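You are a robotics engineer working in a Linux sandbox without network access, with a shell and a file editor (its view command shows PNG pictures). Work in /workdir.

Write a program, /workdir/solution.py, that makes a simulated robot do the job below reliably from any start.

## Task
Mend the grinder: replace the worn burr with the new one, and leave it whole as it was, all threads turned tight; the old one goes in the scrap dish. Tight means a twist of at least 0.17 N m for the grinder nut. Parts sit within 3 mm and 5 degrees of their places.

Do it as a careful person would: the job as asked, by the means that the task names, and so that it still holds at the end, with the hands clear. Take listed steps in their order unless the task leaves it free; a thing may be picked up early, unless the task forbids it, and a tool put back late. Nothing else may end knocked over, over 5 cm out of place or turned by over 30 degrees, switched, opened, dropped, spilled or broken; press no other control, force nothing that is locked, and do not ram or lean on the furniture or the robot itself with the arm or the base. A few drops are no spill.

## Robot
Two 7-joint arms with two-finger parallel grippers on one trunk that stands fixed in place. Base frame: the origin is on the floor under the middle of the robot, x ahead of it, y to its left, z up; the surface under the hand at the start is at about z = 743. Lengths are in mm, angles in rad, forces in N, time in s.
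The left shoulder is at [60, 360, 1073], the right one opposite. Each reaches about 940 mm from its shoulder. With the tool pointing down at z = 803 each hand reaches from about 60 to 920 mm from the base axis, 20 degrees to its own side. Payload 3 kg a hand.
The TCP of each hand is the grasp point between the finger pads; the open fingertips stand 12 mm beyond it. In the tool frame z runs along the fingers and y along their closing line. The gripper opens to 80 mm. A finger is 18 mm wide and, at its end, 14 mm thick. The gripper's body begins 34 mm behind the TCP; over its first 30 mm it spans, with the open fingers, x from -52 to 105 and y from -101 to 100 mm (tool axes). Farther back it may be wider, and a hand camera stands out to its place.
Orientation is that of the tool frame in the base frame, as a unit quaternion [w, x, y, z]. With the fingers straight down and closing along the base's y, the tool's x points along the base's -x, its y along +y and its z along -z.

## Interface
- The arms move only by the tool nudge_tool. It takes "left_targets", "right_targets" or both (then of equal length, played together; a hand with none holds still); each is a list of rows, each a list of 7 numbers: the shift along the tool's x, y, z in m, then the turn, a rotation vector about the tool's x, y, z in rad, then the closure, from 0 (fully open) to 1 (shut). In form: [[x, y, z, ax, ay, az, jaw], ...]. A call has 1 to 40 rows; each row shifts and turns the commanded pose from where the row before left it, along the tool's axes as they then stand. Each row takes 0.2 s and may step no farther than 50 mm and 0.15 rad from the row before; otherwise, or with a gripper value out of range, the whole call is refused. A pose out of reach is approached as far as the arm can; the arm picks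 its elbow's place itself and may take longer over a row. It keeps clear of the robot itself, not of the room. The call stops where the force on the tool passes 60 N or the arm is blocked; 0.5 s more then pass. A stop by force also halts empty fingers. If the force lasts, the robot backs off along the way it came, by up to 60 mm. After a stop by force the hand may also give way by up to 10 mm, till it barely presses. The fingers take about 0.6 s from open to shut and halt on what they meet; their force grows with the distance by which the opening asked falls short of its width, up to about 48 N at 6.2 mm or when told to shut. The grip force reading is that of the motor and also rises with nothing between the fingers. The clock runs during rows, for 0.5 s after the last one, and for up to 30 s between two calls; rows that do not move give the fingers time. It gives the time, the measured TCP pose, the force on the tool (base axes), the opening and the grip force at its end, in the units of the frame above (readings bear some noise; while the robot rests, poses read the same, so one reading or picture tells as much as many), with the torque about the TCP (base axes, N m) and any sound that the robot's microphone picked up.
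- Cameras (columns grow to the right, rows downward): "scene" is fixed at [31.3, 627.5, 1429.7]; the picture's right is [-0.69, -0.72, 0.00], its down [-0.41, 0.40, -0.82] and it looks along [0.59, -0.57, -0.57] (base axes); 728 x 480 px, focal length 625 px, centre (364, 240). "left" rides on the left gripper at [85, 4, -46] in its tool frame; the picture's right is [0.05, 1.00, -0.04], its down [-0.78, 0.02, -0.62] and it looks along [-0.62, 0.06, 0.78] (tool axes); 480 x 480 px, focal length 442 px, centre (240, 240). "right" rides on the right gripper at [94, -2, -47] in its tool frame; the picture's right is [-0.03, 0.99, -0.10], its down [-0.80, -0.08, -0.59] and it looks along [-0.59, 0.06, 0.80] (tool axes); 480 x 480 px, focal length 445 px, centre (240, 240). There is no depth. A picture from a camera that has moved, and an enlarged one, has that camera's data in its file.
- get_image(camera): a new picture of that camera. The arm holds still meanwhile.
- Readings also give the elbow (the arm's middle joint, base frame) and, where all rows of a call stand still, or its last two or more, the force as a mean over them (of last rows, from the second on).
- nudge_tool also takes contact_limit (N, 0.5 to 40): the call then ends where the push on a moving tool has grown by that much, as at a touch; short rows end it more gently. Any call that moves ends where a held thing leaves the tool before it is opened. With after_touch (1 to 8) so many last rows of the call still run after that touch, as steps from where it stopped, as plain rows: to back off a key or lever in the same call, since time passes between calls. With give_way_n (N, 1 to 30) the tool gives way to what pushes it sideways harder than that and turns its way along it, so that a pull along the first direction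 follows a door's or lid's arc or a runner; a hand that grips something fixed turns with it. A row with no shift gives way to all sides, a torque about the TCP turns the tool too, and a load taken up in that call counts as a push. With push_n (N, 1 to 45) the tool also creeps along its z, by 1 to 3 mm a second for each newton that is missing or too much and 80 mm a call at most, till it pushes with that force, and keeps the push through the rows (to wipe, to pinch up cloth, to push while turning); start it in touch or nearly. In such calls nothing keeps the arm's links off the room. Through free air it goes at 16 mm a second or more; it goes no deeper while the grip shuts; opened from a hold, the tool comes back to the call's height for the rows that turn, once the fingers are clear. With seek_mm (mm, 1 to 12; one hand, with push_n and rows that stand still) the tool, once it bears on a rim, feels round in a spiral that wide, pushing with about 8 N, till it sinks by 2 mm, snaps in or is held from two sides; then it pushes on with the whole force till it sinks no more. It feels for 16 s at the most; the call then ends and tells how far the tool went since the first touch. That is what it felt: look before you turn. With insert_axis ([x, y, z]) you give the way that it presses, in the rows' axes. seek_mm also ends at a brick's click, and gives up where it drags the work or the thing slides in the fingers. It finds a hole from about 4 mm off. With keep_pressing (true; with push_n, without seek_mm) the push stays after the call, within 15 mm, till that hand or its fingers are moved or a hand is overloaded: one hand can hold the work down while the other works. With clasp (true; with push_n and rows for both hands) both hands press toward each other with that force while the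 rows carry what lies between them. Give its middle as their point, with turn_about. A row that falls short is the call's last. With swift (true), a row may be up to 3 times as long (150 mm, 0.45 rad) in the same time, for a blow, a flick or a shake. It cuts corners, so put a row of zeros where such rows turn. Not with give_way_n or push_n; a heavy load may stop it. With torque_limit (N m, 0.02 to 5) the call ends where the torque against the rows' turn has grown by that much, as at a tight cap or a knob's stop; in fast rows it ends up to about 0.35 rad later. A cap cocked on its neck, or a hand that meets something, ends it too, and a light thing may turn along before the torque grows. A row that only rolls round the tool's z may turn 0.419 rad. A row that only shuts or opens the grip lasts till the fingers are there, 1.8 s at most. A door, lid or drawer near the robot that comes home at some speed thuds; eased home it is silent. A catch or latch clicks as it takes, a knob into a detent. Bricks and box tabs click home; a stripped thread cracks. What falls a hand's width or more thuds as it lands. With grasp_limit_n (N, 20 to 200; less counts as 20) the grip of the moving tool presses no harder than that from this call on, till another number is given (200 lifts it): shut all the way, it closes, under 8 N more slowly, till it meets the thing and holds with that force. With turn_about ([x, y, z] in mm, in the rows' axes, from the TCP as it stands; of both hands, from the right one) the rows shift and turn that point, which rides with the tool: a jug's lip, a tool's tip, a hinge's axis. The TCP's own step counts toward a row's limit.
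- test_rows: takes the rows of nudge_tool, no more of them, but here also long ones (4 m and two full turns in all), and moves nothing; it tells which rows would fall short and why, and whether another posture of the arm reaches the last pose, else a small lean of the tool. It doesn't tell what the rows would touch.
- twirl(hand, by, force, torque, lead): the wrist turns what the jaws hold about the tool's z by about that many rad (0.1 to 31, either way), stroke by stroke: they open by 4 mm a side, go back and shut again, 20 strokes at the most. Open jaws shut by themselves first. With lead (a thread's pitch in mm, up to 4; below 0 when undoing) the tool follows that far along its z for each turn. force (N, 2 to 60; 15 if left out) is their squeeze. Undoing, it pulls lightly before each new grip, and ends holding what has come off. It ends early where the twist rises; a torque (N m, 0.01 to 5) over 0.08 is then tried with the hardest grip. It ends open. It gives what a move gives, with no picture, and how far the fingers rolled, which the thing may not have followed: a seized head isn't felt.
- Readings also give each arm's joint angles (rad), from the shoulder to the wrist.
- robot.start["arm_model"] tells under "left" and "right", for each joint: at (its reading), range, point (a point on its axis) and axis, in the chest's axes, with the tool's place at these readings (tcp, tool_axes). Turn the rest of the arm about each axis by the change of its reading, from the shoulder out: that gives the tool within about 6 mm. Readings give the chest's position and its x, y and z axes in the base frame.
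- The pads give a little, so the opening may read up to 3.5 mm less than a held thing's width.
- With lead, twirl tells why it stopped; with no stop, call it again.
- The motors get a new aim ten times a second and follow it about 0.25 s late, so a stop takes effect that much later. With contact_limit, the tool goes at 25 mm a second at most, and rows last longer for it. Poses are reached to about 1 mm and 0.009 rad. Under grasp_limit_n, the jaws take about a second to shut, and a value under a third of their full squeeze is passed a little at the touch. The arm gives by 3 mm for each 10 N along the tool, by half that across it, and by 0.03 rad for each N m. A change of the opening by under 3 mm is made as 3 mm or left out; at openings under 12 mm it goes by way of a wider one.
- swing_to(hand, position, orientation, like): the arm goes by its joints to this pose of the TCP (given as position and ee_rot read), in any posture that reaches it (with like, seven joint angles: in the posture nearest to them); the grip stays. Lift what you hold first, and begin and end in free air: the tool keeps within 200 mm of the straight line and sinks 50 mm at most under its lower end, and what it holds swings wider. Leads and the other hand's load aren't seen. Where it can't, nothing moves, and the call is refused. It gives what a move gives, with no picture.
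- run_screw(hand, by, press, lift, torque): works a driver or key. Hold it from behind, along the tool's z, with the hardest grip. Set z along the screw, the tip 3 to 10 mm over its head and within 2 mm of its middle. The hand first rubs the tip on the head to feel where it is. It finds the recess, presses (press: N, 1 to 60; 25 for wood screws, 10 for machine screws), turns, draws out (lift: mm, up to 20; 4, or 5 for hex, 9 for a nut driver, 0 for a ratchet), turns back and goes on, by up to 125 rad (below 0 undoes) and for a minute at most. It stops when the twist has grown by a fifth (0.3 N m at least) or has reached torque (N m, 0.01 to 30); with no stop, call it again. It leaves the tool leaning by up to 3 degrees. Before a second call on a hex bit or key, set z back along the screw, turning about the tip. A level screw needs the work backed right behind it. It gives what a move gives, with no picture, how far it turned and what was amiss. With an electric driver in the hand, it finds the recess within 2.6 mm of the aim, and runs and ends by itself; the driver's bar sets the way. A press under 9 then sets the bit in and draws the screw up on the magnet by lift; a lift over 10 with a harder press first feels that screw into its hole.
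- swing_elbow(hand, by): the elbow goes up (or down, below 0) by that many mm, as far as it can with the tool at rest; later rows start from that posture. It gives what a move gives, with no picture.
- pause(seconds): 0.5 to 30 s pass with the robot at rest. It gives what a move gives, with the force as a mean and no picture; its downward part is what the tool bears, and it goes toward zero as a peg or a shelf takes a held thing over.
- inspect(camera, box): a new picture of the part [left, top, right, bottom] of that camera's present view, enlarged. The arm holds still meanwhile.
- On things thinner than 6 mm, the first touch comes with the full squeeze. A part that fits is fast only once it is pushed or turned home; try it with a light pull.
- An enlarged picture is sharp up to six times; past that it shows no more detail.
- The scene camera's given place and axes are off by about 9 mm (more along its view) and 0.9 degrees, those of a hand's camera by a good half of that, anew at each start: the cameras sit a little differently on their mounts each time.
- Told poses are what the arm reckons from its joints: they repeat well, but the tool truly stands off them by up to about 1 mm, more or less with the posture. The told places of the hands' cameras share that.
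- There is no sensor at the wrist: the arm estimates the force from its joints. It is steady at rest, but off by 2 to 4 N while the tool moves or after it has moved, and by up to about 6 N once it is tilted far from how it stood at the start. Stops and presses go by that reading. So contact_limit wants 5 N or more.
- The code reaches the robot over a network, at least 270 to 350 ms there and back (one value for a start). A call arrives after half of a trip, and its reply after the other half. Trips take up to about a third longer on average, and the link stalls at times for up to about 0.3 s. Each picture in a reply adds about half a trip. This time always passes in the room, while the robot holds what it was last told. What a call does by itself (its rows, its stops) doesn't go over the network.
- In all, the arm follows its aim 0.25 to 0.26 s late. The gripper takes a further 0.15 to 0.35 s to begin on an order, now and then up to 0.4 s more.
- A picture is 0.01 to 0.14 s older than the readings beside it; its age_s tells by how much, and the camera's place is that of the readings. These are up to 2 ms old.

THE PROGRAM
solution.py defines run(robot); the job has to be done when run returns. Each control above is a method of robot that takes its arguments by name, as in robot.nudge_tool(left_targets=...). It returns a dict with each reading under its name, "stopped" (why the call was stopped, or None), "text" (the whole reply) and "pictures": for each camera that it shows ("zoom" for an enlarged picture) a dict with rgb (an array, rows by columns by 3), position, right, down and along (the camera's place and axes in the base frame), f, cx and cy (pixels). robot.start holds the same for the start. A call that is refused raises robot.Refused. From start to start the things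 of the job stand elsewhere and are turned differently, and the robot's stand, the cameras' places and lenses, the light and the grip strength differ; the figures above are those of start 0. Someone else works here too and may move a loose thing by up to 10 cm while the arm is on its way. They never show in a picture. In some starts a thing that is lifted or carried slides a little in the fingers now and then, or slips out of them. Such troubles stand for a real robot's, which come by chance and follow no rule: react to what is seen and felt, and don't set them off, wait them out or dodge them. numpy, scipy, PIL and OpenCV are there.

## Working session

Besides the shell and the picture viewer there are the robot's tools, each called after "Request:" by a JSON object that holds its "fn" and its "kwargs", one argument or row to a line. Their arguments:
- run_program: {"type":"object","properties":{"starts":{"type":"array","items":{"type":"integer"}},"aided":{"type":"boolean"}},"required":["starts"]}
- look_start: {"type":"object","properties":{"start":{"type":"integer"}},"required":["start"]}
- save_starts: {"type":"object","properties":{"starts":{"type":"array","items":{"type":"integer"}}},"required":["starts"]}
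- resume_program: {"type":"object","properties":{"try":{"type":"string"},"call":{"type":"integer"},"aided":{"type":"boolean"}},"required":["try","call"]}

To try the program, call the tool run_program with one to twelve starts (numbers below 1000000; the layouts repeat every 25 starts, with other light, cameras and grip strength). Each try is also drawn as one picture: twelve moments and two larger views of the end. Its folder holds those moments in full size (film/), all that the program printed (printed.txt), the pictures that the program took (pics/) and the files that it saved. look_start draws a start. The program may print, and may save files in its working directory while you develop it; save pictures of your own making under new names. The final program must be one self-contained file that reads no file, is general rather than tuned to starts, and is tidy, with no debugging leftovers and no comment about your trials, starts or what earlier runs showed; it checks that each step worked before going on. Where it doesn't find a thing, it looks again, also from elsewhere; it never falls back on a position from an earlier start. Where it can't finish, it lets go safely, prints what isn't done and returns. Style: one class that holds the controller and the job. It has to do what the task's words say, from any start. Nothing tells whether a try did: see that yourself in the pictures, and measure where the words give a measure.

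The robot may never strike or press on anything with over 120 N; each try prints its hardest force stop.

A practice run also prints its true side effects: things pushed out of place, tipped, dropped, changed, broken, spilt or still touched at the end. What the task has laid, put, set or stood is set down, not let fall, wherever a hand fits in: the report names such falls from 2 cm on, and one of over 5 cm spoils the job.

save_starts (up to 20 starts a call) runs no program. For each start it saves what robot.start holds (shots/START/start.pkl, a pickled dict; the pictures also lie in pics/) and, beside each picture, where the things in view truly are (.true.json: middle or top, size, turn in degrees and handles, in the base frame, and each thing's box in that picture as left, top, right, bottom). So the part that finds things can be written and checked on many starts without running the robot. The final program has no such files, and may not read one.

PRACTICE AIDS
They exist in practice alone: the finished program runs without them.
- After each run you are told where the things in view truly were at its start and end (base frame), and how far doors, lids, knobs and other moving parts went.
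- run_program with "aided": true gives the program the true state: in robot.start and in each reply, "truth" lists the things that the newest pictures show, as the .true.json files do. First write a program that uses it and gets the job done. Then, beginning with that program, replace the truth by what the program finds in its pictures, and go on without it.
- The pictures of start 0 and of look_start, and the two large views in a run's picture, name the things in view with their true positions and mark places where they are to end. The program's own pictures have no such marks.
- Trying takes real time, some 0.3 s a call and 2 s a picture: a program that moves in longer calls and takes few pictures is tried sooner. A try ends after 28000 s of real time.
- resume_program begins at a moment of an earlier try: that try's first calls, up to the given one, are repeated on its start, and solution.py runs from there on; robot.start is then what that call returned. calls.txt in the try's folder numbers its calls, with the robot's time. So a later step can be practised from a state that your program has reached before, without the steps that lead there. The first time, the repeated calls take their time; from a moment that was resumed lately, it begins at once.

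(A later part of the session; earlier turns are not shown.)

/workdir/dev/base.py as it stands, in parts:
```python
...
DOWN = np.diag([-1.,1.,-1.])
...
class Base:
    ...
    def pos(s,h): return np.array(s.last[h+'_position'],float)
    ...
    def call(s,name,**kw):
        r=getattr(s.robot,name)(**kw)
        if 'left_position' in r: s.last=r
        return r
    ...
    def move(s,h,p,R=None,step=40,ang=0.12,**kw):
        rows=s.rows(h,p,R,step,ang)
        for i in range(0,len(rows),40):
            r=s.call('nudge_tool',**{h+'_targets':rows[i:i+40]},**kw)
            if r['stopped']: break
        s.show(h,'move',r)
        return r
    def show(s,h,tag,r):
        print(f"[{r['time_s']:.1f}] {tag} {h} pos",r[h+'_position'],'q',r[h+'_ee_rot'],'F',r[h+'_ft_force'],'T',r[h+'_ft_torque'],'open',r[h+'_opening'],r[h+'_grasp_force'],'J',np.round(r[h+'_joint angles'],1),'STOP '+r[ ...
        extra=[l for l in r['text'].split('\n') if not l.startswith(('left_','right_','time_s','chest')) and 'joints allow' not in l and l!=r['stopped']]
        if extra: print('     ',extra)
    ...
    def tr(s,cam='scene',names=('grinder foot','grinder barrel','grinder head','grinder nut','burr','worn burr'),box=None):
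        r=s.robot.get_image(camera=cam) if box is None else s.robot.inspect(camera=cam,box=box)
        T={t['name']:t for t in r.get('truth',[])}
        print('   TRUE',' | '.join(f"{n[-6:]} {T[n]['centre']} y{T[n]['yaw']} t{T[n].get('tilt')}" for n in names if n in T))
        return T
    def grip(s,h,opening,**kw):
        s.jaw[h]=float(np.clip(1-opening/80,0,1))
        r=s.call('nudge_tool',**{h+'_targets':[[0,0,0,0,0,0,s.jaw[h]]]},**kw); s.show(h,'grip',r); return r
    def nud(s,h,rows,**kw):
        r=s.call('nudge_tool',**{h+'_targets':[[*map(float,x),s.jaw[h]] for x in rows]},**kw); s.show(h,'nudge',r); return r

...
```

```bash
cd /workdir; cut -c1-260 runs/013_start12/printed.txt | head -70; ls runs/013_start12/pics | head -80
```

```text
[452.1] move right pos [618.8, -376.2, 785.1] q [-0.446, 0.55, 0.547, 0.447] F [0.6, 0.8, 0.1] T [-0.13, -0.04, 0.1] open 79.6 0.1 J [-0.6  0.9  0.3  1.7  1.   1.4  0.5] 
[454.1] grip right pos [618.6, -376.5, 784.9] q [-0.448, 0.547, 0.549, 0.446] F [0.8, 0.8, 0.3] T [-0.25, -0.04, 0.19] open 54.7 59.1 J [-0.6  0.9  0.3  1.7  1.   1.4  0.5] 
   HELD 454.1 grinder barrel off [-0.6  0.5  1.1] tilt 0 open 54.7 59.1
[456.3] move right pos [619.3, -376.5, 962.8] q [-0.444, 0.55, 0.55, 0.444] F [1.0, 0.0, -0.2] T [-0.23, -0.08, 0.21] open 54.7 58.9 J [-0.7  0.5  0.3  1.9  1.   1.5  0.7] 
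   HELD 456.3 grinder barrel off [-0.3  0.5  1.2] tilt 1 open 54.7 58.9
[458.8] move right pos [565.6, -173.6, 963.1] q [-0.444, 0.551, 0.55, 0.445] F [0.1, 0.5, -0.3] T [-0.25, -0.14, 0.02] open 54.7 58.8 J [-0.5  0.3  0.5  2.3  1.4  1.3  0.6] 
   HELD 458.8 grinder barrel off [-0.6  0.6  0.9] tilt 1 open 54.7 58.8
[461.2] move right pos [510.6, 27.5, 963.0] q [-0.444, 0.55, 0.55, 0.445] F [1.1, 0.4, -0.7] T [-0.18, -0.13, 0.17] open 54.7 59.1 J [-0.2  0.4  0.7  2.3  1.7  0.9  0.5] 
   HELD 461.2 grinder barrel off [-0.6  0.5  1. ] tilt 1 open 54.7 59.1
   HELD 466.6 grinder barrel off [-0.7  0.9  0.8] tilt 1 open 54.7 59.2
   HELD 472.0 grinder barrel off [-0.7  0.9  0.8] tilt 1 open 54.7 58.8
   HELD 477.2 grinder barrel off [-0.7  0.8  0.8] tilt 1 open 54.7 58.9
[478.7] move right pos [510.9, 28.3, 962.7] q [-0.444, 0.55, 0.55, 0.445] F [0.6, 1.4, -0.6] T [-0.18, -0.11, 0.21] open 54.7 58.4 J [-0.2  0.4  0.7  2.3  1.7  0.9  0.5] 
[484.3] move right pos [511.1, 28.2, 842.9] q [-0.447, 0.55, 0.548, 0.444] F [1.8, 1.3, -1.1] T [-0.15, -0.11, 0.35] open 54.7 58.8 J [-0.1  0.7  0.6  2.1  1.7  0.9  0.3] 
   TRUE r foot [510.0, 29.0, 818.0] y22.0 t0 | barrel [510.0, 29.0, 844.0] y18.0 t0 | burr [510.0, 28.0, 768.0] y-14.0 t0 | n burr [521.0, 155.0, 751.0] y19.0 t0
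[489.8] move right pos [510.5, 28.2, 805.8] q [-0.444, 0.55, 0.55, 0.445] F [1.3, 0.0, 1.3] T [-0.21, -0.05, 0.23] open 54.7 58.6 J [-0.1  0.8  0.6  2.1  1.7  0.9  0.2] STOP stopped in row 22 (right hand): the force on the tool changed by as mu
   TRUE r foot [510.0, 29.0, 818.0] y22.0 t0 | barrel [510.0, 29.0, 806.0] y18.0 t0 | er nut [369.0, -331.0, 746.0] y-144.0 t0 | burr [510.0, 28.0, 768.0] y-14.0 t0 | n burr [521.0, 155.0, 751.0] y19.0 t0
[491.7] grip right pos [510.5, 28.2, 805.8] q [-0.444, 0.55, 0.55, 0.445] F [1.2, 0.1, 1.3] T [-0.26, -0.06, 0.23] open 79.9 0.0 J [-0.1  0.8  0.6  2.1  1.7  0.9  0.2] 
[492.9] move right pos [510.1, -51.1, 808.2] q [-0.444, 0.55, 0.55, 0.445] F [2.8, 1.8, 0.4] T [-0.23, 0.03, 0.36] open 79.9 0.1 J [-0.2  0.7  0.5  2.2  1.6  1.   0.3] 
   TRUE r foot [510.0, 29.0, 818.0] y22.0 t0 | barrel [510.0, 29.0, 806.0] y18.0 t0 | er nut [369.0, -331.0, 746.0] y-144.0 t0 | burr [510.0, 28.0, 768.0] y-14.0 t0 | n burr [521.0, 155.0, 751.0] y19.0 t0
[494.9] move right pos [510.3, -52.4, 968.2] q [-0.443, 0.551, 0.55, 0.444] F [1.0, 0.0, 0.1] T [-0.21, -0.02, 0.17] open 79.9 0.0 J [-0.3  0.3  0.6  2.4  1.6  1.1  0.6] 
[499.1] move right pos [440.6, -398.4, 964.0] q [-0.002, -0.001, 1.0, 0.005] F [-1.4, -0.6, 0.5] T [0.11, -0.14, -0.1] open 79.9 0.0 J [-0.5 -0.4  0.4  2.7  0.2  0.8 -0.3] 
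[500.7] move right pos [440.3, -398.7, 838.0] q [0.002, -0.001, 1.0, 0.001] F [-0.9, -0.2, 1.7] T [0.07, -0.12, -0.03] open 79.9 0.0 J [-0.6  0.1  0.5  2.8 -0.1  0.3 -0.1] 
   TRUE r foot [510.0, 29.0, 818.0] y22.0 t0 | barrel [510.0, 29.0, 806.0] y18.0 t0 | r head [440.0, -399.0, 759.0] y22.0 t0 | er nut [369.0, -331.0, 746.0] y-144.0 t0 | burr [510.0, 28.0, 768.0] y-14.0 t0 | n burr [521.0, 155.0, 751.0] y19.0 t0
[502.4] move right pos [439.9, -399.3, 760.0] q [-0.001, -0.001, 1.0, -0.001] F [-0.4, -0.7, 1.9] T [0.04, -0.08, -0.14] open 79.9 0.1 J [-0.4  0.4  0.1  2.7 -0.5  0.1  0.3] 
[504.4] grip right pos [439.9, -399.7, 759.6] q [-0.001, 0.0, 1.0, 0.0] F [0.5, -1.4, 2.1] T [0.14, 0.02, -0.13] open 57.5 59.0 J [-0.4  0.4  0.1  2.7 -0.5  0.1  0.3] 
[506.3] move right pos [440.0, -398.1, 947.6] q [-0.002, 0.0, 1.0, 0.0] F [-0.8, -0.7, 0.2] T [0.19, -0.15, -0.15] open 57.5 59.1 J [-0.6 -0.3  0.5  2.7  0.2  0.7 -0.3] 
   HELD 506.3 grinder head off [0.  0.1 0.4] tilt 0 open 57.5 59.1
[508.8] move right pos [482.7, -142.5, 949.5] q [0.001, 0.003, 1.0, 0.0] F [-1.4, 0.6, 0.3] T [0.0, -0.21, -0.13] open 39.1 0.1 J [-0.4 -0.1  0.9  2.5  0.1  0.7  0.4] STOP stopped in row 7 (right hand): the held thing left the tool; the comma
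      ['heard: thud']
   HELD 508.8 grinder head off [ 180.3  129.5 -187.5] tilt 165 open 39.1 0.1
[511.4] move right pos [509.7, 29.5, 925.3] q [0.0, -0.001, 1.0, -0.002] F [-0.2, -1.5, 1.7] T [0.18, 0.0, -0.14] open 0.0 45.2 J [-0.   0.5  0.8  2.  -0.4  0.8  1. ] 
[512.4] move right pos [510.0, 28.7, 927.0] q [0.003, -0.002, 1.0, 0.003] F [-1.7, -1.1, 2.0] T [0.06, -0.17, -0.1] open 0.0 45.2 J [-0.1  0.4  0.8  2.  -0.4  0.8  1. ] 
[513.4] move right pos [510.4, 28.8, 926.0] q [-0.003, 0.003, 1.0, 0.001] F [-1.6, 0.1, 2.0] T [-0.03, -0.24, -0.09] open 0.0 45.7 J [-0.1  0.5  0.8  2.  -0.4  0.8  1. ] 
   HELD not seen grinder head
[516.8] move right pos [509.9, 29.3, 911.6] q [-0.004, 0.003, 1.0, 0.001] F [-1.1, -0.3, 0.5] T [0.02, -0.08, -0.13] open 0.0 44.8 J [-0.1  0.5  0.8  2.  -0.5  0.8  1. ] STOP stopped in row 11 (right hand): the force on the tool changed by as mu
   TRUE 
[518.7] move right pos [510.0, 29.3, 911.6] q [-0.004, 0.004, 1.0, 0.001] F [-1.6, -0.4, 1.2] T [0.04, -0.21, -0.13] open 0.0 44.8 J [-0.   0.5  0.8  2.  -0.5  0.8  1. ] STOP stopped in row 3 (right hand): the force on the tool changed by as muc
   TRUE 
[520.6] move right pos [510.0, 29.3, 911.6] q [-0.004, 0.004, 1.0, 0.001] F [-0.6, -0.4, 0.6] T [-0.03, -0.09, -0.04] open 0.0 44.8 J [-0.   0.5  0.8  2.  -0.5  0.8  1. ] STOP stopped in row 4 (right hand): the force on the tool changed by as muc
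   TRUE 
[522.7] grip right pos [510.0, 29.2, 911.5] q [0.0, -0.001, 1.0, -0.001] F [-0.5, 0.2, 1.5] T [-0.07, -0.05, -0.2] open 79.9 0.0 J [-0.   0.5  0.8  2.  -0.5  0.8  1. ] 
[523.7] move right pos [509.4, 28.4, 948.0] q [0.0, 0.0, 1.0, -0.001] F [-0.1, -1.2, 0.6] T [0.09, -0.02, -0.16] open 79.9 0.1 J [-0.1  0.4  0.8  2.  -0.4  0.9  1. ] 
   TRUE 
[526.9] move right pos [368.9, -330.2, 947.7] q [0.002, 0.003, 1.0, 0.002] F [-0.9, 0.6, 0.7] T [-0.11, -0.07, -0.12] open 79.9 0.0 J [-0.3 -0.6  0.5  3.   0.4  0.8 -0.2] 
[528.8] move right pos [367.7, -330.8, 807.7] q [-0.003, -0.002, 1.0, -0.003] F [-0.4, -0.1, 2.8] T [-0.04, -0.01, -0.04] open 40.1 0.1 J [-0.6  0.   0.6  3.  -0.2  0.1  0.2] 
   TRUE 
Traceback (most recent call last):
  File "solution.py", line 127, in run
    N=np.array([369.,-331,Z]); b.move(h,N+up(210),DOWN); b.jaw[h]=0.5; b.move(h,N+up(70),DOWN); N[:2]=b.tr(cam=h)['grinder nut']['centre'][:2]
                                                                                                      ~~~~~~~~~~~^^^^^^^^^^^^^^^
KeyError: 'grinder nut'
234_right.json
234_right.png
238_right.json
238_right.png
240_right.json
240_right.png
242_right.json
242_right.png
244_right.json
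244_right.png
246_right.json
246_right.png
248_right.json
248_right.png
251_right.json
251_right.png
254_left.json
254_left.png
256_left.json
256_left.png
259_right.json
259_right.png
263_right.json
263_right.png
268_right.json
268_right.png
270_right.json
270_right.png
274_right.json
274_right.png
276_left.json
276_left.png
278_left.json
278_left.png
280_left.json
280_left.png
283_right.json
283_right.png
287_right.json
287_right.png
```

View /workdir/runs/013_start12/film.png

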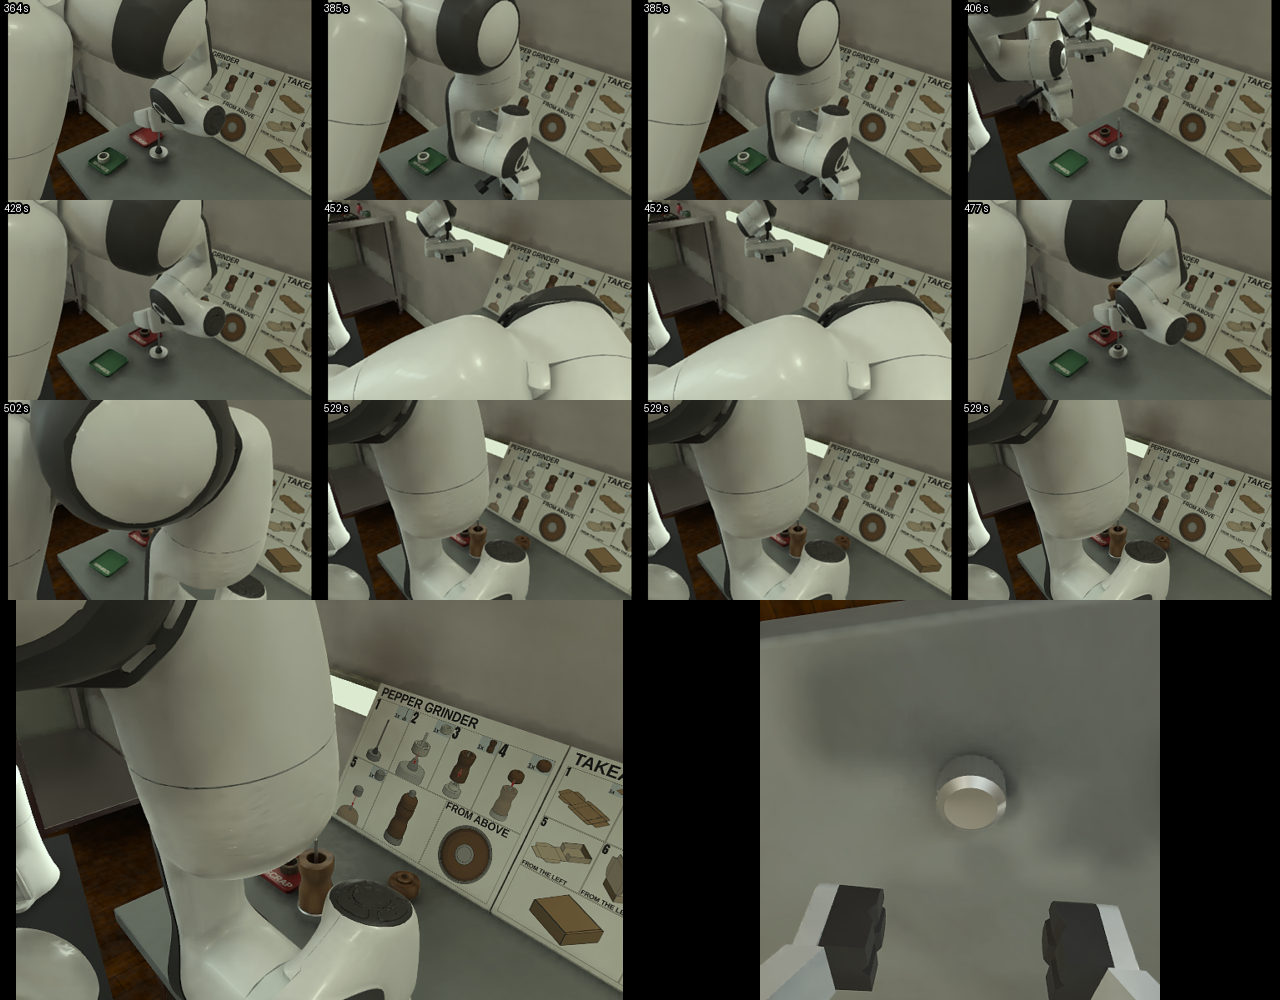

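```bash
cd /workdir; sed -n '228,290p' runs/013_start12/calls.txt | cut -c1-150; cat runs/013_start12/pics/287_right.json | head -c 1500; ls runs/013_start12; python3 - <<'E'
import json,glob,collections
for s in range(25):
    T={}
    for f in glob.glob(f'shots/{s}/**/*.true.json',recursive=True):
        d=json.load(open(f))
        d=d if isinstance(d,list) else d.get('things',d)
        for t in d: T[t['name']]=t
    print(s,[(k[-6:],v.get('size'),v.get('tilt')) for k,v in T.items() if 'burr' in k or k.startswith('grinder') and 'leaf' not in k])
E
```

```text
228 500.7 s nudge_tool
229 501.0 s get_image
230 502.4 s nudge_tool
231 504.4 s nudge_tool
232 506.3 s nudge_tool
233 506.5 s get_image
234 508.8 s nudge_tool
235 509.1 s get_image
236 511.4 s nudge_tool
237 512.4 s nudge_tool
238 513.4 s nudge_tool
239 513.7 s get_image
240 516.8 s nudge_tool
241 517.1 s get_image
242 518.7 s nudge_tool
243 519.0 s get_image
244 520.6 s nudge_tool
245 521.0 s get_image
246 522.7 s nudge_tool
247 523.7 s nudge_tool
248 524.0 s get_image
249 526.9 s nudge_tool
250 528.8 s nudge_tool
251 529.1 s get_image
{"position": [280.9, -331.6, 854.9], "right": [-0.0605, 0.9971, -0.047], "down": [0.7886, 0.0766, 0.6101], "along": [0.6119, -0.0002, -0.7909], "f": 481.2, "cx": 240.0, "cy": 240.0, "age_s": 0.037}calls.txt
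film
film.png
pics
printed.txt
solution.py
0 [('r foot', [65.0, 65.0, 157.0], 0), ('burr', [39.0, 39.0, 18.0], 0), ('barrel', [59.0, 59.0, 93.0], 0), ('r head', [57.0, 57.0, 42.0], 0), ('er nut', [23.0, 23.0, 15.0], 0)]
1 [('r foot', [62.0, 62.0, 151.0], 0), ('burr', [37.0, 37.0, 18.0], 0), ('barrel', [57.0, 57.0, 90.0], 0), ('r head', [55.0, 55.0, 40.0], 0), ('er nut', [22.0, 22.0, 15.0], 0)]
2 [('r foot', [65.0, 65.0, 159.0], 0), ('burr', [39.0, 39.0, 18.0], 0), ('barrel', [59.0, 59.0, 94.0], 0), ('r head', [57.0, 57.0, 42.0], 0), ('er nut', [24.0, 23.0, 15.0], 0)]
3 [('r foot', [67.0, 67.0, 163.0], 0), ('burr', [40.0, 40.0, 19.0], 0), ('barrel', [61.0, 61.0, 97.0], 0), ('r head', [59.0, 59.0, 43.0], 0), ('er nut', [24.0, 24.0, 16.0], 0)]
4 [('r foot', [65.0, 65.0, 158.0], 0), ('burr', [39.0, 39.0, 18.0], 0), ('barrel', [59.0, 59.0, 94.0], 0), ('r head', [57.0, 57.0, 42.0], 0), ('er nut', [23.0, 23.0, 15.0], 0)]
5 [('r foot', [62.0, 62.0, 151.0], 0), ('burr', [37.0, 37.0, 18.0], 0), ('barrel', [57.0, 57.0, 90.0], 0), ('r head', [55.0, 55.0, 40.0], 0), ('er nut', [22.0, 22.0, 15.0], 0)]
6 [('r foot', [64.0, 64.0, 154.0], 0), ('burr', [38.0, 38.0, 18.0], 0), ('barrel', [58.0, 58.0, 92.0], 0), ('r head', [56.0, 56.0, 41.0], 0), ('er nut', [23.0, 23.0, 15.0], 0)]
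7 [('r foot', [63.0, 63.0, 152.0], 0), ('burr', [37.0, 37.0, 18.0], 0), ('barrel', [57.0, 57.0, 90.0], 0), ('r head', [55.0, 55.0, 40.0], 0), ('er nut', [23.0, 22.0, 15.0], 0)]
8 [('r foot', [65.0, 65.0, 158.0], 0), ('burr', [39.0, 39.0, 18.0], 0), ('barrel', [59.0, 59.0, 94.0], 0), ('r head', [57.0, 57.0, 42.0], 0), ('er nut', [23.0, 23.0, 15.0], 0)]
9 [('r foot', [65.0, 65.0, 156.0], 0), ('burr', [38.0, 38.0, 18.0], 0), ('barrel', [59.0, 59.0, 93.0], 0), ('r head', [56.0, 56.0, 41.0], 0), ('er nut', [23.0, 23.0, 15.0], 0)]
10 [('r foot', [65.0, 65.0, 157.0], 0), ('burr', [38.0, 38.0, 18.0], 0), ('barrel', [59.0, 59.0, 93.0], 0), ('r head', [57.0, 57.0, 41.0], 0), ('er nut', [23.0, 23.0, 15.0], 0)]
11 [('r foot', [68.0, 68.0, 165.0], 0), ('burr', [40.0, 40.0, 19.0], 0), ('barrel', [62.0, 62.0, 98.0], 0), ('r head', [60.0, 60.0, 44.0], 0), ('er nut', [24.0, 24.0, 16.0], 0)]
12 [('r foot', [66.0, 66.0, 161.0], 0), ('burr', [39.0, 39.0, 19.0], 0), ('barrel', [60.0, 60.0, 95.0], 0), ('r head', [58.0, 58.0, 42.0], 0), ('er nut', [24.0, 23.0, 16.0], 0)]
13 [('r foot', [66.0, 66.0, 159.0], 0), ('burr', [39.0, 39.0, 19.0], 0), ('barrel', [60.0, 60.0, 94.0], 0), ('r head', [58.0, 58.0, 42.0], 0), ('er nut', [24.0, 23.0, 15.0], 0)]
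14 [('r foot', [64.0, 64.0, 155.0], 0), ('burr', [38.0, 38.0, 18.0], 0), ('barrel', [58.0, 58.0, 92.0], 0), ('r head', [56.0, 56.0, 41.0], 0), ('er nut', [23.0, 23.0, 15.0], 0)]
15 [('r foot', [66.0, 66.0, 161.0], 0), ('burr', [39.0, 39.0, 19.0], 0), ('barrel', [60.0, 60.0, 95.0], 0), ('r head', [58.0, 58.0, 43.0], 0), ('er nut', [24.0, 23.0, 16.0], 0)]
16 [('r foot', [63.0, 63.0, 152.0], 0), ('burr', [37.0, 37.0, 18.0], 0), ('barrel', [57.0, 57.0, 90.0], 0), ('r head', [55.0, 55.0, 40.0], 0), ('er nut', [23.0, 22.0, 15.0], 0)]
17 [('r foot', [63.0, 63.0, 154.0], 0), ('burr', [38.0, 38.0, 18.0], 0), ('barrel', [58.0, 58.0, 91.0], 0), ('r head', [56.0, 56.0, 41.0], 0), ('er nut', [23.0, 22.0, 15.0], 0)]
18 [('r foot', [68.0, 68.0, 164.0], 0), ('burr', [40.0, 40.0, 19.0], 0), ('barrel', [62.0, 62.0, 97.0], 0), ('r head', [59.0, 59.0, 43.0], 0), ('er nut', [24.0, 24.0, 16.0], 0)]
19 [('r foot', [66.0, 66.0, 159.0], 0), ('burr', [39.0, 39.0, 18.0], 0), ('barrel', [59.0, 59.0, 94.0], 0), ('r head', [57.0, 57.0, 42.0], 0), ('er nut', [24.0, 23.0, 15.0], 0)]
20 [('r foot', [65.0, 65.0, 157.0], 0), ('burr', [38.0, 38.0, 18.0], 0), ('barrel', [59.0, 59.0, 93.0], 0), ('r head', [57.0, 57.0, 41.0], 0), ('er nut', [23.0, 23.0, 15.0], 0)]
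21 [('r foot', [69.0, 69.0, 168.0], 0), ('burr', [41.0, 41.0, 19.0], 0), ('barrel', [63.0, 63.0, 99.0], 0), ('r head', [61.0, 61.0, 44.0], 0), ('er nut', [25.0, 24.0, 16.0], 0)]
22 [('r foot', [64.0, 64.0, 155.0], 0), ('burr', [38.0, 38.0, 18.0], 0), ('barrel', [58.0, 58.0, 92.0], 0), ('r head', [56.0, 56.0, 41.0], 0), ('er nut', [23.0, 23.0, 15.0], 0)]
23 [('r foot', [64.0, 64.0, 156.0], 0), ('burr', [38.0, 38.0, 18.0], 0), ('barrel', [58.0, 58.0, 93.0], 0), ('r head', [56.0, 56.0, 41.0], 0), ('er nut', [23.0, 23.0, 15.0], 0)]
24 [('r foot', [65.0, 65.0, 157.0], 0), ('burr', [39.0, 39.0, 18.0], 0), ('barrel', [59.0, 59.0, 93.0], 0), ('r head', [57.0, 57.0, 42.0], 0), ('er nut', [23.0, 23.0, 15.0], 0)]
```

```bash
cd /workdir; cat > dev/p1.py <<'E'
def run(robot):
    b=Base(robot); h='right'; Z=738; b.jaw[h]=1
    G=np.array([510.,29,Z]); up=lambda z: np.array([0,0,z])
    b.move(h,G+up(205),DOWN,step=20); T=b.inh(h,'grinder head')
    if b.last['right_opening']<50: return
    G[:2]=T['grinder foot']['centre'][:2]
    b.fine(h,G+up(188),DOWN); b.inh(h,'grinder head')
    for i in range(3):
        b.move(h,G+up(125),DOWN,step=2,contact_limit=12); b.tr(cam='left')
        if b.pos(h)[2]<Z+134: break
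    b.grip(h,80); b.move(h,G+up(210),DOWN); b.tr(cam=h)
    N=np.array([369.,-331,Z]); b.move(h,N+up(210),DOWN); b.jaw[h]=0.5; b.move(h,N+up(70),DOWN); 
    r=robot.get_image(camera=h); print(r['text'], r.get('truth'))
    b.fine(h,N+up(14),DOWN,n=1); b.grip(h,0); b.move(h,N+up(200),DOWN,step=20); b.inh(h,'grinder nut'); b.move(h,G+up(200),DOWN,step=20); T=b.inh(h,'grinder nut')
    b.fine(h,G+up(180),DOWN); b.tr(cam=h); b.inh(h,'grinder nut')
E
cat dev/base.py dev/p1.py > solution.py
```

```text
(no output)
```

Request:
{"fn": "resume_program", "kwargs": {
  "try": "013_start12",
  "call": 233,
  "aided": true
}}

```text
start 12: the program ran to its end; ended at 551 s after 28 calls; force stops 0; side effects: mill nut is still touched; picture: runs/014_start12/film.png
truly, at the start (base frame, mm): grinder foot middle [513.0, 28.0, 818.0], turned -41.0 degrees; burr middle [336.0, 95.0, 751.0], turned -8.0 degrees; grinder barrel middle [513.0, 28.0, 806.0], turned -41.0 degrees; grinder head middle [513.0, 28.0, 868.0], turned -41.0 degrees; grinder nut middle [513.0, 28.0, 897.0], turned -41.0 degrees; mill scrap top [521.0, 143.0, 742.0], turned -74.0 degrees; scrap dish middle [521.0, 143.0, 744.0], turned -74.0 degrees; box leaflet middle [913.0, -312.0, 874.0], turned -78.0 degrees; grinder leaflet middle [825.0, 114.0, 874.0], turned -78.0 degrees; spares dish middle [347.0, 82.0, 744.0], turned -67.0 degrees
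truly, at the end (base frame, mm): grinder foot middle [510.0, 29.0, 818.0], turned 22.0 degrees; grinder barrel middle [510.0, 29.0, 806.0], turned 18.0 degrees; grinder head middle [511.0, 29.0, 868.0], turned 22.0 degrees; grinder nut middle [510.0, 29.0, 908.0], turned -144.0 degrees; worn burr middle [521.0, 155.0, 751.0], turned 19.0 degrees; mill scrap top [520.0, 149.0, 742.0], turned -75.0 degrees; scrap dish middle [520.0, 149.0, 744.0], turned -75.0 degrees; spares dish middle [347.0, 72.0, 744.0], turned -67.0 degrees; grinder leaflet middle [825.0, 114.0, 874.0], turned -78.0 degrees
_top_z': [742.0, 761.0]}, {'name': 'mill scrap', 'top': [520.0, 149.0, 742.0], 'size': [92.0, 96.0], 'yaw': -75.0}, {'name': 'scrap dish', 'centre': [520.0, 149.0, 744.0], 'size': [98.0, 102.0, 12.0], 'yaw': -75.0, 'tilt': 0, 'foot_top_z': [738.0, 750.0]}, {'name': 'grinder leaflet', 'centre': [825.0, 114.0, 874.0], 'size': [432.0, 198.0, 273.0], 'yaw': -78.0, 'tilt': 0, 'foot_top_z': [738.0, 1011.0]}, {'name': 'spares dish', 'centre': [347.0, 72.0, 744.0], 'size': [98.0, 102.0, 12.0], 'yaw': -67.0, 'tilt': 0, 'foot_top_z': [738.0, 750.0]}]
[534.3] move right pos [369.1, -330.7, 751.1] q [-0.002, 0.0, 1.0, 0.003] F [-0.1, -0.8, 1.9] T [0.11, 0.02, -0.01] open 40.1 0.1 J [-0.1  0.3 -0.   2.8 -1.1 -0.   0.9] 
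[535.3] move right pos [368.3, -330.4, 752.5] q [0.002, -0.001, 1.0, 0.001] F [0.4, -0.6, 2.0] T [0.06, 0.0, -0.12] open 40.1 0.1 J [-0.1  0.3 -0.1  2.8 -1.1 -0.   1. ] 
[536.7] grip right pos [368.2, -330.7, 752.4] q [0.002, 0.0, 1.0, 0.001] F [0.3, -0.9, 1.7] T [0.12, -0.01, -0.1] open 22.1 58.5 J [-0.1  0.3 -0.1  2.8 -1.1 -0.   1. ] 
[539.7] move right pos [368.6, -330.3, 938.5] q [0.001, 0.003, 1.0, -0.002] F [-0.8, -0.2, 0.4] T [0.02, -0.14, -0.11] open 22.1 59.1 J [-0.4 -0.6  0.7  3.   0.5  0.8 -0.3] 
   HELD 539.7 grinder nut off [ 1.4  0.3 -6.5] tilt 0 open 22.1 59.1
[545.0] move right pos [509.7, 29.6, 936.9] q [-0.002, -0.001, 1.0, 0.002] F [-1.4, -1.3, 2.5] T [0.08, -0.16, -0.1] open 22.1 58.8 J [-0.2  0.5  0.9  2.  -0.5  0.9  1.1] 
   HELD 545.0 grinder nut off [ 0.3  0.4 -8.9] tilt 0 open 22.1 58.8
[546.4] move right pos [509.3, 29.0, 918.5] q [0.002, -0.001, 1.0, -0.001] F [-1.0, -0.5, 1.8] T [0.01, 0.0, -0.13] open 22.1 59.5 J [-0.1  0.5  0.9  2.  -0.6  0.9  1.1] 
[547.4] move right pos [510.2, 28.7, 918.4] q [0.002, -0.001, 1.0, -0.001] F [-1.3, -0.3, 2.1] T [0.01, -0.06, -0.09] open 22.1 58.7 J [-0.1  0.5  0.9  2.  -0.6  0.9  1.1] 
[548.4] move right pos [510.4, 28.9, 918.5] q [-0.002, -0.001, 1.0, 0.001] F [-0.9, -0.6, 2.0] T [0.0, -0.03, -0.18] open 22.1 59.0 J [-0.2  0.5  0.9  2.  -0.6  0.9  1.1] 
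[549.4] move right pos [509.3, 29.1, 917.3] q [0.002, 0.004, 1.0, -0.002] F [-0.7, -1.3, 1.1] T [0.03, -0.13, -0.1] open 22.1 59.1 J [-0.2  0.5  0.9  2.  -0.6  0.9  1.1] 
   TRUE r foot [510.0, 29.0, 818.0] y22.0 t0 | barrel [510.0, 29.0, 806.0] y18.0 t0 | r head [511.0, 29.0, 868.0] y22.0 t0 | er nut [510.0, 29.0, 908.0] y-144.0 t0 | n burr [521.0, 155.0, 751.0] y19.0 t0
   HELD 549.4 grinder nut off [ 0.7 -0.1 -9.3] tilt 0 open 22.1 59.1
```

```bash
cd /workdir; cut -c1-230 runs/014_start12/printed.txt | head -24; tail -3 runs/014_start12/calls.txt
```

```text
[511.9] move right pos [510.9, 28.4, 943.7] q [0.004, 0.0, 1.0, 0.0] F [0.1, -0.4, 0.8] T [0.07, -0.14, -0.15] open 57.5 59.2 J [-0.1  0.4  0.8  2.  -0.4  0.9  1. ] 
   HELD 511.9 grinder head off [ 0.1 -0.4 -0.7] tilt 1 open 57.5 59.2
[513.3] move right pos [509.7, 28.6, 925.9] q [-0.001, 0.0, 1.0, -0.002] F [-1.3, 1.0, 0.9] T [-0.07, -0.2, -0.05] open 57.5 58.5 J [-0.1  0.5  0.8  2.  -0.4  0.9  1. ] 
[514.3] move right pos [510.4, 29.2, 925.6] q [0.0, 0.001, 1.0, 0.003] F [-0.4, 0.0, 0.8] T [0.09, -0.11, -0.12] open 57.5 58.9 J [-0.1  0.5  0.8  2.  -0.4  0.8  1. ] 
[515.3] move right pos [509.5, 28.6, 926.4] q [-0.002, 0.001, 1.0, -0.002] F [-2.3, -0.7, 0.4] T [0.09, -0.22, -0.07] open 57.5 58.8 J [-0.1  0.5  0.8  2.  -0.4  0.9  1. ] 
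[516.3] move right pos [510.3, 29.3, 926.2] q [0.001, 0.001, 1.0, 0.003] F [-1.7, -1.0, 0.7] T [0.11, -0.17, -0.07] open 57.5 58.5 J [-0.1  0.5  0.8  2.  -0.4  0.8  1. ] 
   HELD 516.3 grinder head off [ 0.7 -0.3 -0.2] tilt 0 open 57.5 58.5
[524.2] move right pos [510.3, 29.3, 868.7] q [0.001, -0.005, 1.0, 0.0] F [-1.0, 0.3, 0.9] T [-0.1, -0.02, -0.06] open 57.5 59.0 J [-0.   0.6  0.7  2.  -0.6  0.8  1.1] STOP stopped in row 32 (right hand): the force on the tool cha
   TRUE r foot [510.0, 29.0, 818.0] y22.0 t0 | barrel [510.0, 29.0, 806.0] y18.0 t0 | r head [511.0, 29.0, 868.0] y22.0 t0 | n burr [521.0, 155.0, 751.0] y19.0 t0
[526.0] grip right pos [510.3, 29.3, 868.7] q [0.001, 0.0, 1.0, 0.0] F [-0.7, -0.2, 0.4] T [-0.06, -0.13, -0.1] open 79.9 0.0 J [-0.   0.6  0.7  2.  -0.6  0.8  1.1] 
[527.2] move right pos [510.0, 29.5, 947.9] q [0.002, 0.0, 1.0, 0.0] F [-1.4, -0.1, -0.4] T [0.05, -0.13, -0.12] open 79.9 0.0 J [-0.1  0.4  0.9  2.  -0.4  0.9  1. ] 
   TRUE r foot [510.0, 29.0, 818.0] y22.0 t0 | barrel [510.0, 29.0, 806.0] y18.0 t0 | r head [511.0, 29.0, 868.0] y22.0 t0 | n burr [521.0, 155.0, 751.0] y19.0 t0
[530.5] move right pos [369.7, -332.3, 948.9] q [0.003, -0.002, 1.0, 0.0] F [-0.4, 1.0, 1.2] T [-0.05, -0.14, -0.15] open 79.9 0.0 J [-0.3 -0.6  0.5  2.9  0.4  0.8 -0.2] 
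[532.4] move right pos [368.5, -331.9, 809.3] q [-0.005, -0.001, 1.0, -0.004] F [0.2, -1.0, -0.2] T [0.05, -0.02, -0.13] open 40.1 0.0 J [-0.6  0.   0.6  3.  -0.2  0.2  0.2] 
taken [{'name': 'grinder foot', 'centre': [510.0, 29.0, 818.0], 'size': [66.0, 66.0, 161.0], 'yaw': 22.0, 'tilt': 0, 'foot_top_z': [738.0, 899.0]}, {'name': 'grinder barrel', 'centre': [510.0, 29.0, 806.0], 'size': [60.0, 60.0, 95
[534.3] move right pos [369.1, -330.7, 751.1] q [-0.002, 0.0, 1.0, 0.003] F [-0.1, -0.8, 1.9] T [0.11, 0.02, -0.01] open 40.1 0.1 J [-0.1  0.3 -0.   2.8 -1.1 -0.   0.9] 
[535.3] move right pos [368.3, -330.4, 752.5] q [0.002, -0.001, 1.0, 0.001] F [0.4, -0.6, 2.0] T [0.06, 0.0, -0.12] open 40.1 0.1 J [-0.1  0.3 -0.1  2.8 -1.1 -0.   1. ] 
[536.7] grip right pos [368.2, -330.7, 752.4] q [0.002, 0.0, 1.0, 0.001] F [0.3, -0.9, 1.7] T [0.12, -0.01, -0.1] open 22.1 58.5 J [-0.1  0.3 -0.1  2.8 -1.1 -0.   1. ] 
[539.7] move right pos [368.6, -330.3, 938.5] q [0.001, 0.003, 1.0, -0.002] F [-0.8, -0.2, 0.4] T [0.02, -0.14, -0.11] open 22.1 59.1 J [-0.4 -0.6  0.7  3.   0.5  0.8 -0.3] 
   HELD 539.7 grinder nut off [ 1.4  0.3 -6.5] tilt 0 open 22.1 59.1
[545.0] move right pos [509.7, 29.6, 936.9] q [-0.002, -0.001, 1.0, 0.002] F [-1.4, -1.3, 2.5] T [0.08, -0.16, -0.1] open 22.1 58.8 J [-0.2  0.5  0.9  2.  -0.5  0.9  1.1] 
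   HELD 545.0 grinder nut off [ 0.3  0.4 -8.9] tilt 0 open 22.1 58.8
[546.4] move right pos [509.3, 29.0, 918.5] q [0.002, -0.001, 1.0, -0.001] F [-1.0, -0.5, 1.8] T [0.01, 0.0, -0.13] open 22.1 59.5 J [-0.1  0.5  0.9  2.  -0.6  0.9  1.1] 
[547.4] move right pos [510.2, 28.7, 918.4] q [0.002, -0.001, 1.0, -0.001] F [-1.3, -0.3, 2.1] T [0.01, -0.06, -0.09] open 22.1 58.7 J [-0.1  0.5  0.9  2.  -0.6  0.9  1.1] 
259 549.4 s nudge_tool
260 549.8 s get_image
261 550.2 s get_image
```

```bash
cd /workdir; cat > dev/p1.py <<'E'
def run(robot):
    b=Base(robot); h='right'; Z=738; b.jaw[h]=1
    G=np.array([510.,29,Z]); up=lambda z: np.array([0,0,z])
    b.nud(h,[[0,0,0,0,0,-0.4]]*9)
    b.move(h,b.pos(h)-up(12),step=1,contact_limit=6); b.tr(cam='left')
    b.nud(h,[[0,0,0,0,0,0]]*6,push_n=10); b.tr(cam='left')
    for k in range(14):
        r=b.nud(h,[[0,0,0,0,0,0.4]]*10,push_n=10,torque_limit=0.15); b.tr(cam='left')
        if r['stopped']: break
        b.grip(h,32); b.nud(h,[[0,0,0,0,0,-0.4]]*10); b.grip(h,0)
    for k in range(3):
        r=b.call('pause',seconds=1); b.show(h,'pause',r)
E
cat dev/base.py dev/p1.py > solution.py
```

```text
(no output)
```

Request:
{"fn": "resume_program", "kwargs": {
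  "try": "014_start12",
  "call": 261,
  "aided": true
}}

```text
start 12: the program ran to its end; ended at 609 s after 30 calls; force stops 0; side effects: mill head is still touched; mill nut is still touched; picture: runs/015_start12/film.png
truly, at the start (base frame, mm): grinder foot middle [513.0, 28.0, 818.0], turned -41.0 degrees; burr middle [336.0, 95.0, 751.0], turned -8.0 degrees; grinder barrel middle [513.0, 28.0, 806.0], turned -41.0 degrees; grinder head middle [513.0, 28.0, 868.0], turned -41.0 degrees; grinder nut middle [513.0, 28.0, 897.0], turned -41.0 degrees; mill scrap top [521.0, 143.0, 742.0], turned -74.0 degrees; scrap dish middle [521.0, 143.0, 744.0], turned -74.0 degrees; box leaflet middle [913.0, -312.0, 874.0], turned -78.0 degrees; grinder leaflet middle [825.0, 114.0, 874.0], turned -78.0 degrees; spares dish middle [347.0, 82.0, 744.0], turned -67.0 degrees
truly, at the end (base frame, mm): grinder foot middle [509.0, 29.0, 818.0], turned 28.0 degrees; grinder barrel middle [509.0, 30.0, 806.0], turned 34.0 degrees; grinder head middle [509.0, 29.0, 868.0], turned 49.0 degrees; grinder nut middle [509.0, 29.0, 901.0], turned -170.0 degrees; worn burr middle [521.0, 155.0, 751.0], turned 19.0 degrees; mill scrap top [520.0, 149.0, 742.0], turned -75.0 degrees; scrap dish middle [520.0, 149.0, 744.0], turned -75.0 degrees; spares dish middle [347.0, 72.0, 744.0], turned -67.0 degrees; grinder leaflet middle [825.0, 114.0, 874.0], turned -78.0 degrees
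d [510.0, 29.0, 868.0] y21.0 t0 | er nut [510.0, 29.0, 902.0] y93.0 t0 | n burr [521.0, 155.0, 751.0] y19.0 t0
[587.4] grip right pos [510.1, 29.6, 908.0] q [0.001, 0.203, 0.979, -0.002] F [-0.9, -1.0, 0.9] T [0.11, -0.12, -0.17] open 32.3 0.0 J [ 0.2  0.4  0.5  2.  -0.3  0.8  1.3] 
[590.2] nudge right pos [509.5, 29.4, 904.3] q [0.001, 0.973, 0.231, -0.001] F [-2.7, -0.3, 0.0] T [0.06, -0.31, -0.1] open 32.3 0.1 J [-0.3  0.8  1.2  2.  -0.9  1.  -2.3] 
[591.4] grip right pos [509.7, 29.1, 904.0] q [0.0, 0.974, 0.228, -0.002] F [-2.4, -1.1, 0.2] T [0.06, -0.27, -0.08] open 22.4 58.8 J [-0.3  0.8  1.2  2.  -0.9  1.  -2.3] 
[595.0] nudge right pos [510.3, 29.3, 903.6] q [0.002, 0.201, 0.98, -0.001] F [-4.2, -3.3, 11.1] T [0.03, 0.06, -0.14] open 22.4 59.4 J [ 0.3  0.4  0.4  2.  -0.3  0.8  1.3] 
   TRUE r foot [510.0, 29.0, 818.0] y22.0 t0 | barrel [510.0, 29.0, 806.0] y17.0 t0 | r head [510.0, 29.0, 868.0] y21.0 t0 | er nut [510.0, 29.0, 901.0] y-136.0 t0 | n burr [521.0, 155.0, 751.0] y19.0 t0
[597.3] grip right pos [510.3, 29.2, 903.6] q [0.001, 0.202, 0.979, -0.002] F [-1.4, -0.5, 1.1] T [0.05, -0.1, -0.11] open 32.3 0.0 J [ 0.3  0.4  0.4  2.  -0.3  0.8  1.3] 
[600.1] nudge right pos [510.5, 29.6, 901.0] q [-0.001, 0.973, 0.23, 0.001] F [2.0, 0.6, 8.1] T [0.18, -0.11, -0.1] open 32.3 0.6 J [-0.3  0.7  1.1  2.  -0.8  0.9 -2.4] 
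[601.5] grip right pos [510.7, 29.6, 902.1] q [0.0, 0.974, 0.227, -0.002] F [0.6, -0.1, 7.7] T [0.17, -0.02, -0.16] open 22.8 59.0 J [-0.3  0.7  1.1  2.  -0.8  1.  -2.4] 
[603.0] nudge right pos [510.6, 29.0, 902.1] q [-0.001, 0.998, -0.066, -0.001] F [-0.2, -2.1, 3.6] T [0.09, 0.05, -0.07] open 22.8 59.0 J [-0.2  0.6  1.   2.  -0.7  0.9 -1.8] STOP stopped in row 3 (right hand): the torque grew by the amount asked; th
   TRUE r foot [509.0, 29.0, 818.0] y28.0 t0 | barrel [509.0, 29.0, 806.0] y35.0 t0 | r head [509.0, 29.0, 868.0] y49.0 t0 | er nut [509.0, 29.0, 901.0] y-170.0 t0 | n burr [521.0, 155.0, 751.0] y19.0 t0
[605.2] pause right pos [510.7, 29.1, 902.1] q [-0.001, 0.998, -0.068, -0.001] F [-0.2, -1.9, 1.5] T [0.0, 0.04, -0.07] open 22.8 59.1 J [-0.2  0.6  1.   2.  -0.7  0.9 -1.8] 
[607.0] pause right pos [510.7, 29.1, 902.1] q [-0.001, 0.998, -0.068, -0.001] F [0.0, -1.8, 1.6] T [0.01, 0.05, -0.09] open 22.8 59.3 J [-0.2  0.6  1.   2.  -0.7  0.9 -1.8] 
[608.8] pause right pos [510.7, 29.1, 902.1] q [-0.001, 0.998, -0.068, -0.001] F [-0.3, -1.7, 1.5] T [0.0, 0.01, -0.09] open 22.8 58.9 J [-0.2  0.6  1.   2.  -0.7  0.9 -1.8]
```

```bash
cd /workdir; cut -c1-200 runs/015_start12/printed.txt | sed 's/| n burr.*//' | head -40
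```

```text
[553.0] nudge right pos [509.9, 28.6, 917.9] q [0.002, 0.974, 0.225, 0.0] F [-2.2, 0.2, 0.6] T [0.03, -0.23, -0.15] open 21.8 59.4 J [-0.4  1.   1.4  2.  -1.1  1.2 -2.2] 
[554.6] move right pos [509.8, 28.7, 917.7] q [0.002, 0.975, 0.223, 0.0] F [-2.2, 0.2, 0.7] T [0.1, -0.26, -0.16] open 21.8 59.0 J [-0.4  1.   1.4  2.  -1.1  1.2 -2.2] STOP stopped in row 4 (right han
   TRUE r foot [510.0, 29.0, 818.0] y22.0 t0 | barrel [510.0, 28.0, 806.0] y18.0 t0 | r head [510.0, 29.0, 868.0] y22.0 t0 | er nut [509.0, 29.0, 904.0] y61.0 t4 
[557.1] nudge right pos [509.9, 29.0, 917.7] q [0.003, 0.975, 0.223, 0.0] F [-3.2, -2.1, 9.9] T [0.0, -0.19, -0.16] open 21.8 58.8 J [-0.4  1.   1.4  2.  -1.1  1.2 -2.2] 
   TRUE r foot [510.0, 29.0, 818.0] y22.0 t0 | barrel [510.0, 28.0, 806.0] y18.0 t0 | r head [510.0, 29.0, 868.0] y22.0 t0 | er nut [509.0, 29.0, 904.0] y61.0 t4 
[563.3] nudge right pos [509.6, 29.5, 917.0] q [0.002, 0.2, 0.98, 0.001] F [-4.0, -2.9, 10.4] T [0.22, -0.2, -0.18] open 21.8 59.0 J [ 0.   0.4  0.7  2.  -0.4  0.8  1.4] 
   TRUE r foot [510.0, 29.0, 818.0] y22.0 t0 | barrel [510.0, 28.0, 806.0] y18.0 t0 | r head [510.0, 29.0, 868.0] y22.0 t0 | er nut [510.0, 29.0, 903.0] y-168.0 t0 
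[565.6] grip right pos [509.3, 29.3, 916.9] q [0.003, 0.2, 0.98, 0.0] F [-2.3, -1.2, 2.0] T [0.2, -0.22, -0.1] open 32.0 0.0 J [ 0.   0.4  0.7  2.  -0.4  0.8  1.4] 
[568.4] nudge right pos [509.5, 29.4, 913.6] q [0.002, 0.974, 0.228, 0.0] F [-0.2, -0.7, 1.6] T [0.07, -0.01, -0.09] open 32.0 0.0 J [-0.4  0.9  1.3  2.  -1.   1.1 -2.3] 
[569.8] grip right pos [509.9, 29.1, 913.4] q [0.002, 0.975, 0.224, 0.0] F [-0.3, -1.7, 1.5] T [-0.02, -0.04, -0.18] open 22.4 59.4 J [-0.4  0.9  1.3  2.  -1.   1.1 -2.3] 
[575.1] nudge right pos [509.9, 29.9, 913.1] q [0.001, 0.201, 0.98, 0.0] F [-1.7, -3.2, 9.5] T [0.29, -0.07, -0.15] open 22.4 59.1 J [ 0.1  0.4  0.6  2.  -0.3  0.8  1.3] 
   TRUE r foot [510.0, 29.0, 818.0] y22.0 t0 | barrel [510.0, 29.0, 806.0] y18.0 t0 | r head [510.0, 30.0, 868.0] y21.0 t0 | er nut [510.0, 29.0, 903.0] y-37.0 t0 
[577.3] grip right pos [510.0, 30.0, 913.0] q [0.001, 0.201, 0.98, 0.001] F [-1.3, -0.9, 1.7] T [0.14, -0.12, -0.12] open 32.3 0.1 J [ 0.1  0.4  0.6  2.  -0.3  0.8  1.3] 
[580.2] nudge right pos [509.3, 29.1, 908.3] q [0.002, 0.974, 0.228, 0.001] F [-1.6, -1.4, 0.6] T [0.24, -0.16, -0.1] open 32.3 0.0 J [-0.4  0.8  1.2  2.  -0.9  1.1 -2.3] 
[581.6] grip right pos [509.7, 29.0, 908.3] q [-0.001, 0.974, 0.225, -0.001] F [0.5, -1.9, 0.3] T [0.14, -0.04, -0.06] open 22.4 58.6 J [-0.4  0.8  1.2  2.  -0.9  1.1 -2.3] 
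[585.3] nudge right pos [510.2, 29.6, 908.0] q [0.002, 0.203, 0.979, -0.002] F [-2.2, -4.0, 9.3] T [0.0, -0.08, -0.18] open 22.4 59.3 J [ 0.2  0.4  0.5  2.  -0.3  0.8  1.3] 
   TRUE r foot [510.0, 29.0, 818.0] y22.0 t0 | barrel [510.0, 29.0, 806.0] y18.0 t0 | r head [510.0, 29.0, 868.0] y21.0 t0 | er nut [510.0, 29.0, 902.0] y93.0 t0 
[587.4] grip right pos [510.1, 29.6, 908.0] q [0.001, 0.203, 0.979, -0.002] F [-0.9, -1.0, 0.9] T [0.11, -0.12, -0.17] open 32.3 0.0 J [ 0.2  0.4  0.5  2.  -0.3  0.8  1.3] 
[590.2] nudge right pos [509.5, 29.4, 904.3] q [0.001, 0.973, 0.231, -0.001] F [-2.7, -0.3, 0.0] T [0.06, -0.31, -0.1] open 32.3 0.1 J [-0.3  0.8  1.2  2.  -0.9  1.  -2.3] 
[591.4] grip right pos [509.7, 29.1, 904.0] q [0.0, 0.974, 0.228, -0.002] F [-2.4, -1.1, 0.2] T [0.06, -0.27, -0.08] open 22.4 58.8 J [-0.3  0.8  1.2  2.  -0.9  1.  -2.3] 
[595.0] nudge right pos [510.3, 29.3, 903.6] q [0.002, 0.201, 0.98, -0.001] F [-4.2, -3.3, 11.1] T [0.03, 0.06, -0.14] open 22.4 59.4 J [ 0.3  0.4  0.4  2.  -0.3  0.8  1.3] 
   TRUE r foot [510.0, 29.0, 818.0] y22.0 t0 | barrel [510.0, 29.0, 806.0] y17.0 t0 | r head [510.0, 29.0, 868.0] y21.0 t0 | er nut [510.0, 29.0, 901.0] y-136.0 t0 
[597.3] grip right pos [510.3, 29.2, 903.6] q [0.001, 0.202, 0.979, -0.002] F [-1.4, -0.5, 1.1] T [0.05, -0.1, -0.11] open 32.3 0.0 J [ 0.3  0.4  0.4  2.  -0.3  0.8  1.3] 
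[600.1] nudge right pos [510.5, 29.6, 901.0] q [-0.001, 0.973, 0.23, 0.001] F [2.0, 0.6, 8.1] T [0.18, -0.11, -0.1] open 32.3 0.6 J [-0.3  0.7  1.1  2.  -0.8  0.9 -2.4] 
[601.5] grip right pos [510.7, 29.6, 902.1] q [0.0, 0.974, 0.227, -0.002] F [0.6, -0.1, 7.7] T [0.17, -0.02, -0.16] open 22.8 59.0 J [-0.3  0.7  1.1  2.  -0.8  1.  -2.4] 
[603.0] nudge right pos [510.6, 29.0, 902.1] q [-0.001, 0.998, -0.066, -0.001] F [-0.2, -2.1, 3.6] T [0.09, 0.05, -0.07] open 22.8 59.0 J [-0.2  0.6  1.   2.  -0.7  0.9 -1.8] STOP stopped in row 3 (ri
   TRUE r foot [509.0, 29.0, 818.0] y28.0 t0 | barrel [509.0, 29.0, 806.0] y35.0 t0 | r head [509.0, 29.0, 868.0] y49.0 t0 | er nut [509.0, 29.0, 901.0] y-170.0 t0 
[605.2] pause right pos [510.7, 29.1, 902.1] q [-0.001, 0.998, -0.068, -0.001] F [-0.2, -1.9, 1.5] T [0.0, 0.04, -0.07] open 22.8 59.1 J [-0.2  0.6  1.   2.  -0.7  0.9 -1.8] 
[607.0] pause right pos [510.7, 29.1, 902.1] q [-0.001, 0.998, -0.068, -0.001] F [0.0, -1.8, 1.6] T [0.01, 0.05, -0.09] open 22.8 59.3 J [-0.2  0.6  1.   2.  -0.7  0.9 -1.8] 
[608.8] pause right pos [510.7, 29.1, 902.1] q [-0.001, 0.998, -0.068, -0.001] F [-0.3, -1.7, 1.5] T [0.0, 0.01, -0.09] open 22.8 58.9 J [-0.2  0.6  1.   2.  -0.7  0.9 -1.8] 
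```

```bash
cd /workdir; grep -n "597.3\|595\.\|600.1" runs/015_start12/calls.txt; cat > dev/p1.py <<'E'
def run(robot):
    b=Base(robot); h='right'; Z=738; b.jaw[h]=0.6
    G=np.array([510.,29.3,Z]); up=lambda z: np.array([0,0,z])
    b.nud(h,[[0,0,-0.007,0,0,0]])
    for k in range(14):
        b.nud(h,[[0,0,0,0,0,-0.4]]*10)
        b.move(h,G+up(168-0.5*k)); b.grip(h,0)
        r=b.nud(h,[[0,0,0.000067,0,0,0.4]]*10,torque_limit=0.12); b.tr(cam='left',names=('grinder foot','grinder head','grinder nut'))
        if r['stopped']: break
        b.grip(h,32)
    for k in range(2):
        r=b.call('pause',seconds=1); b.show(h,'pause',r)
E
cat dev/base.py dev/p1.py > solution.py
```

```text
282:282 595.0 s nudge_tool
283:283 595.3 s get_image
284:284 597.3 s nudge_tool
285:285 600.1 s nudge_tool
```

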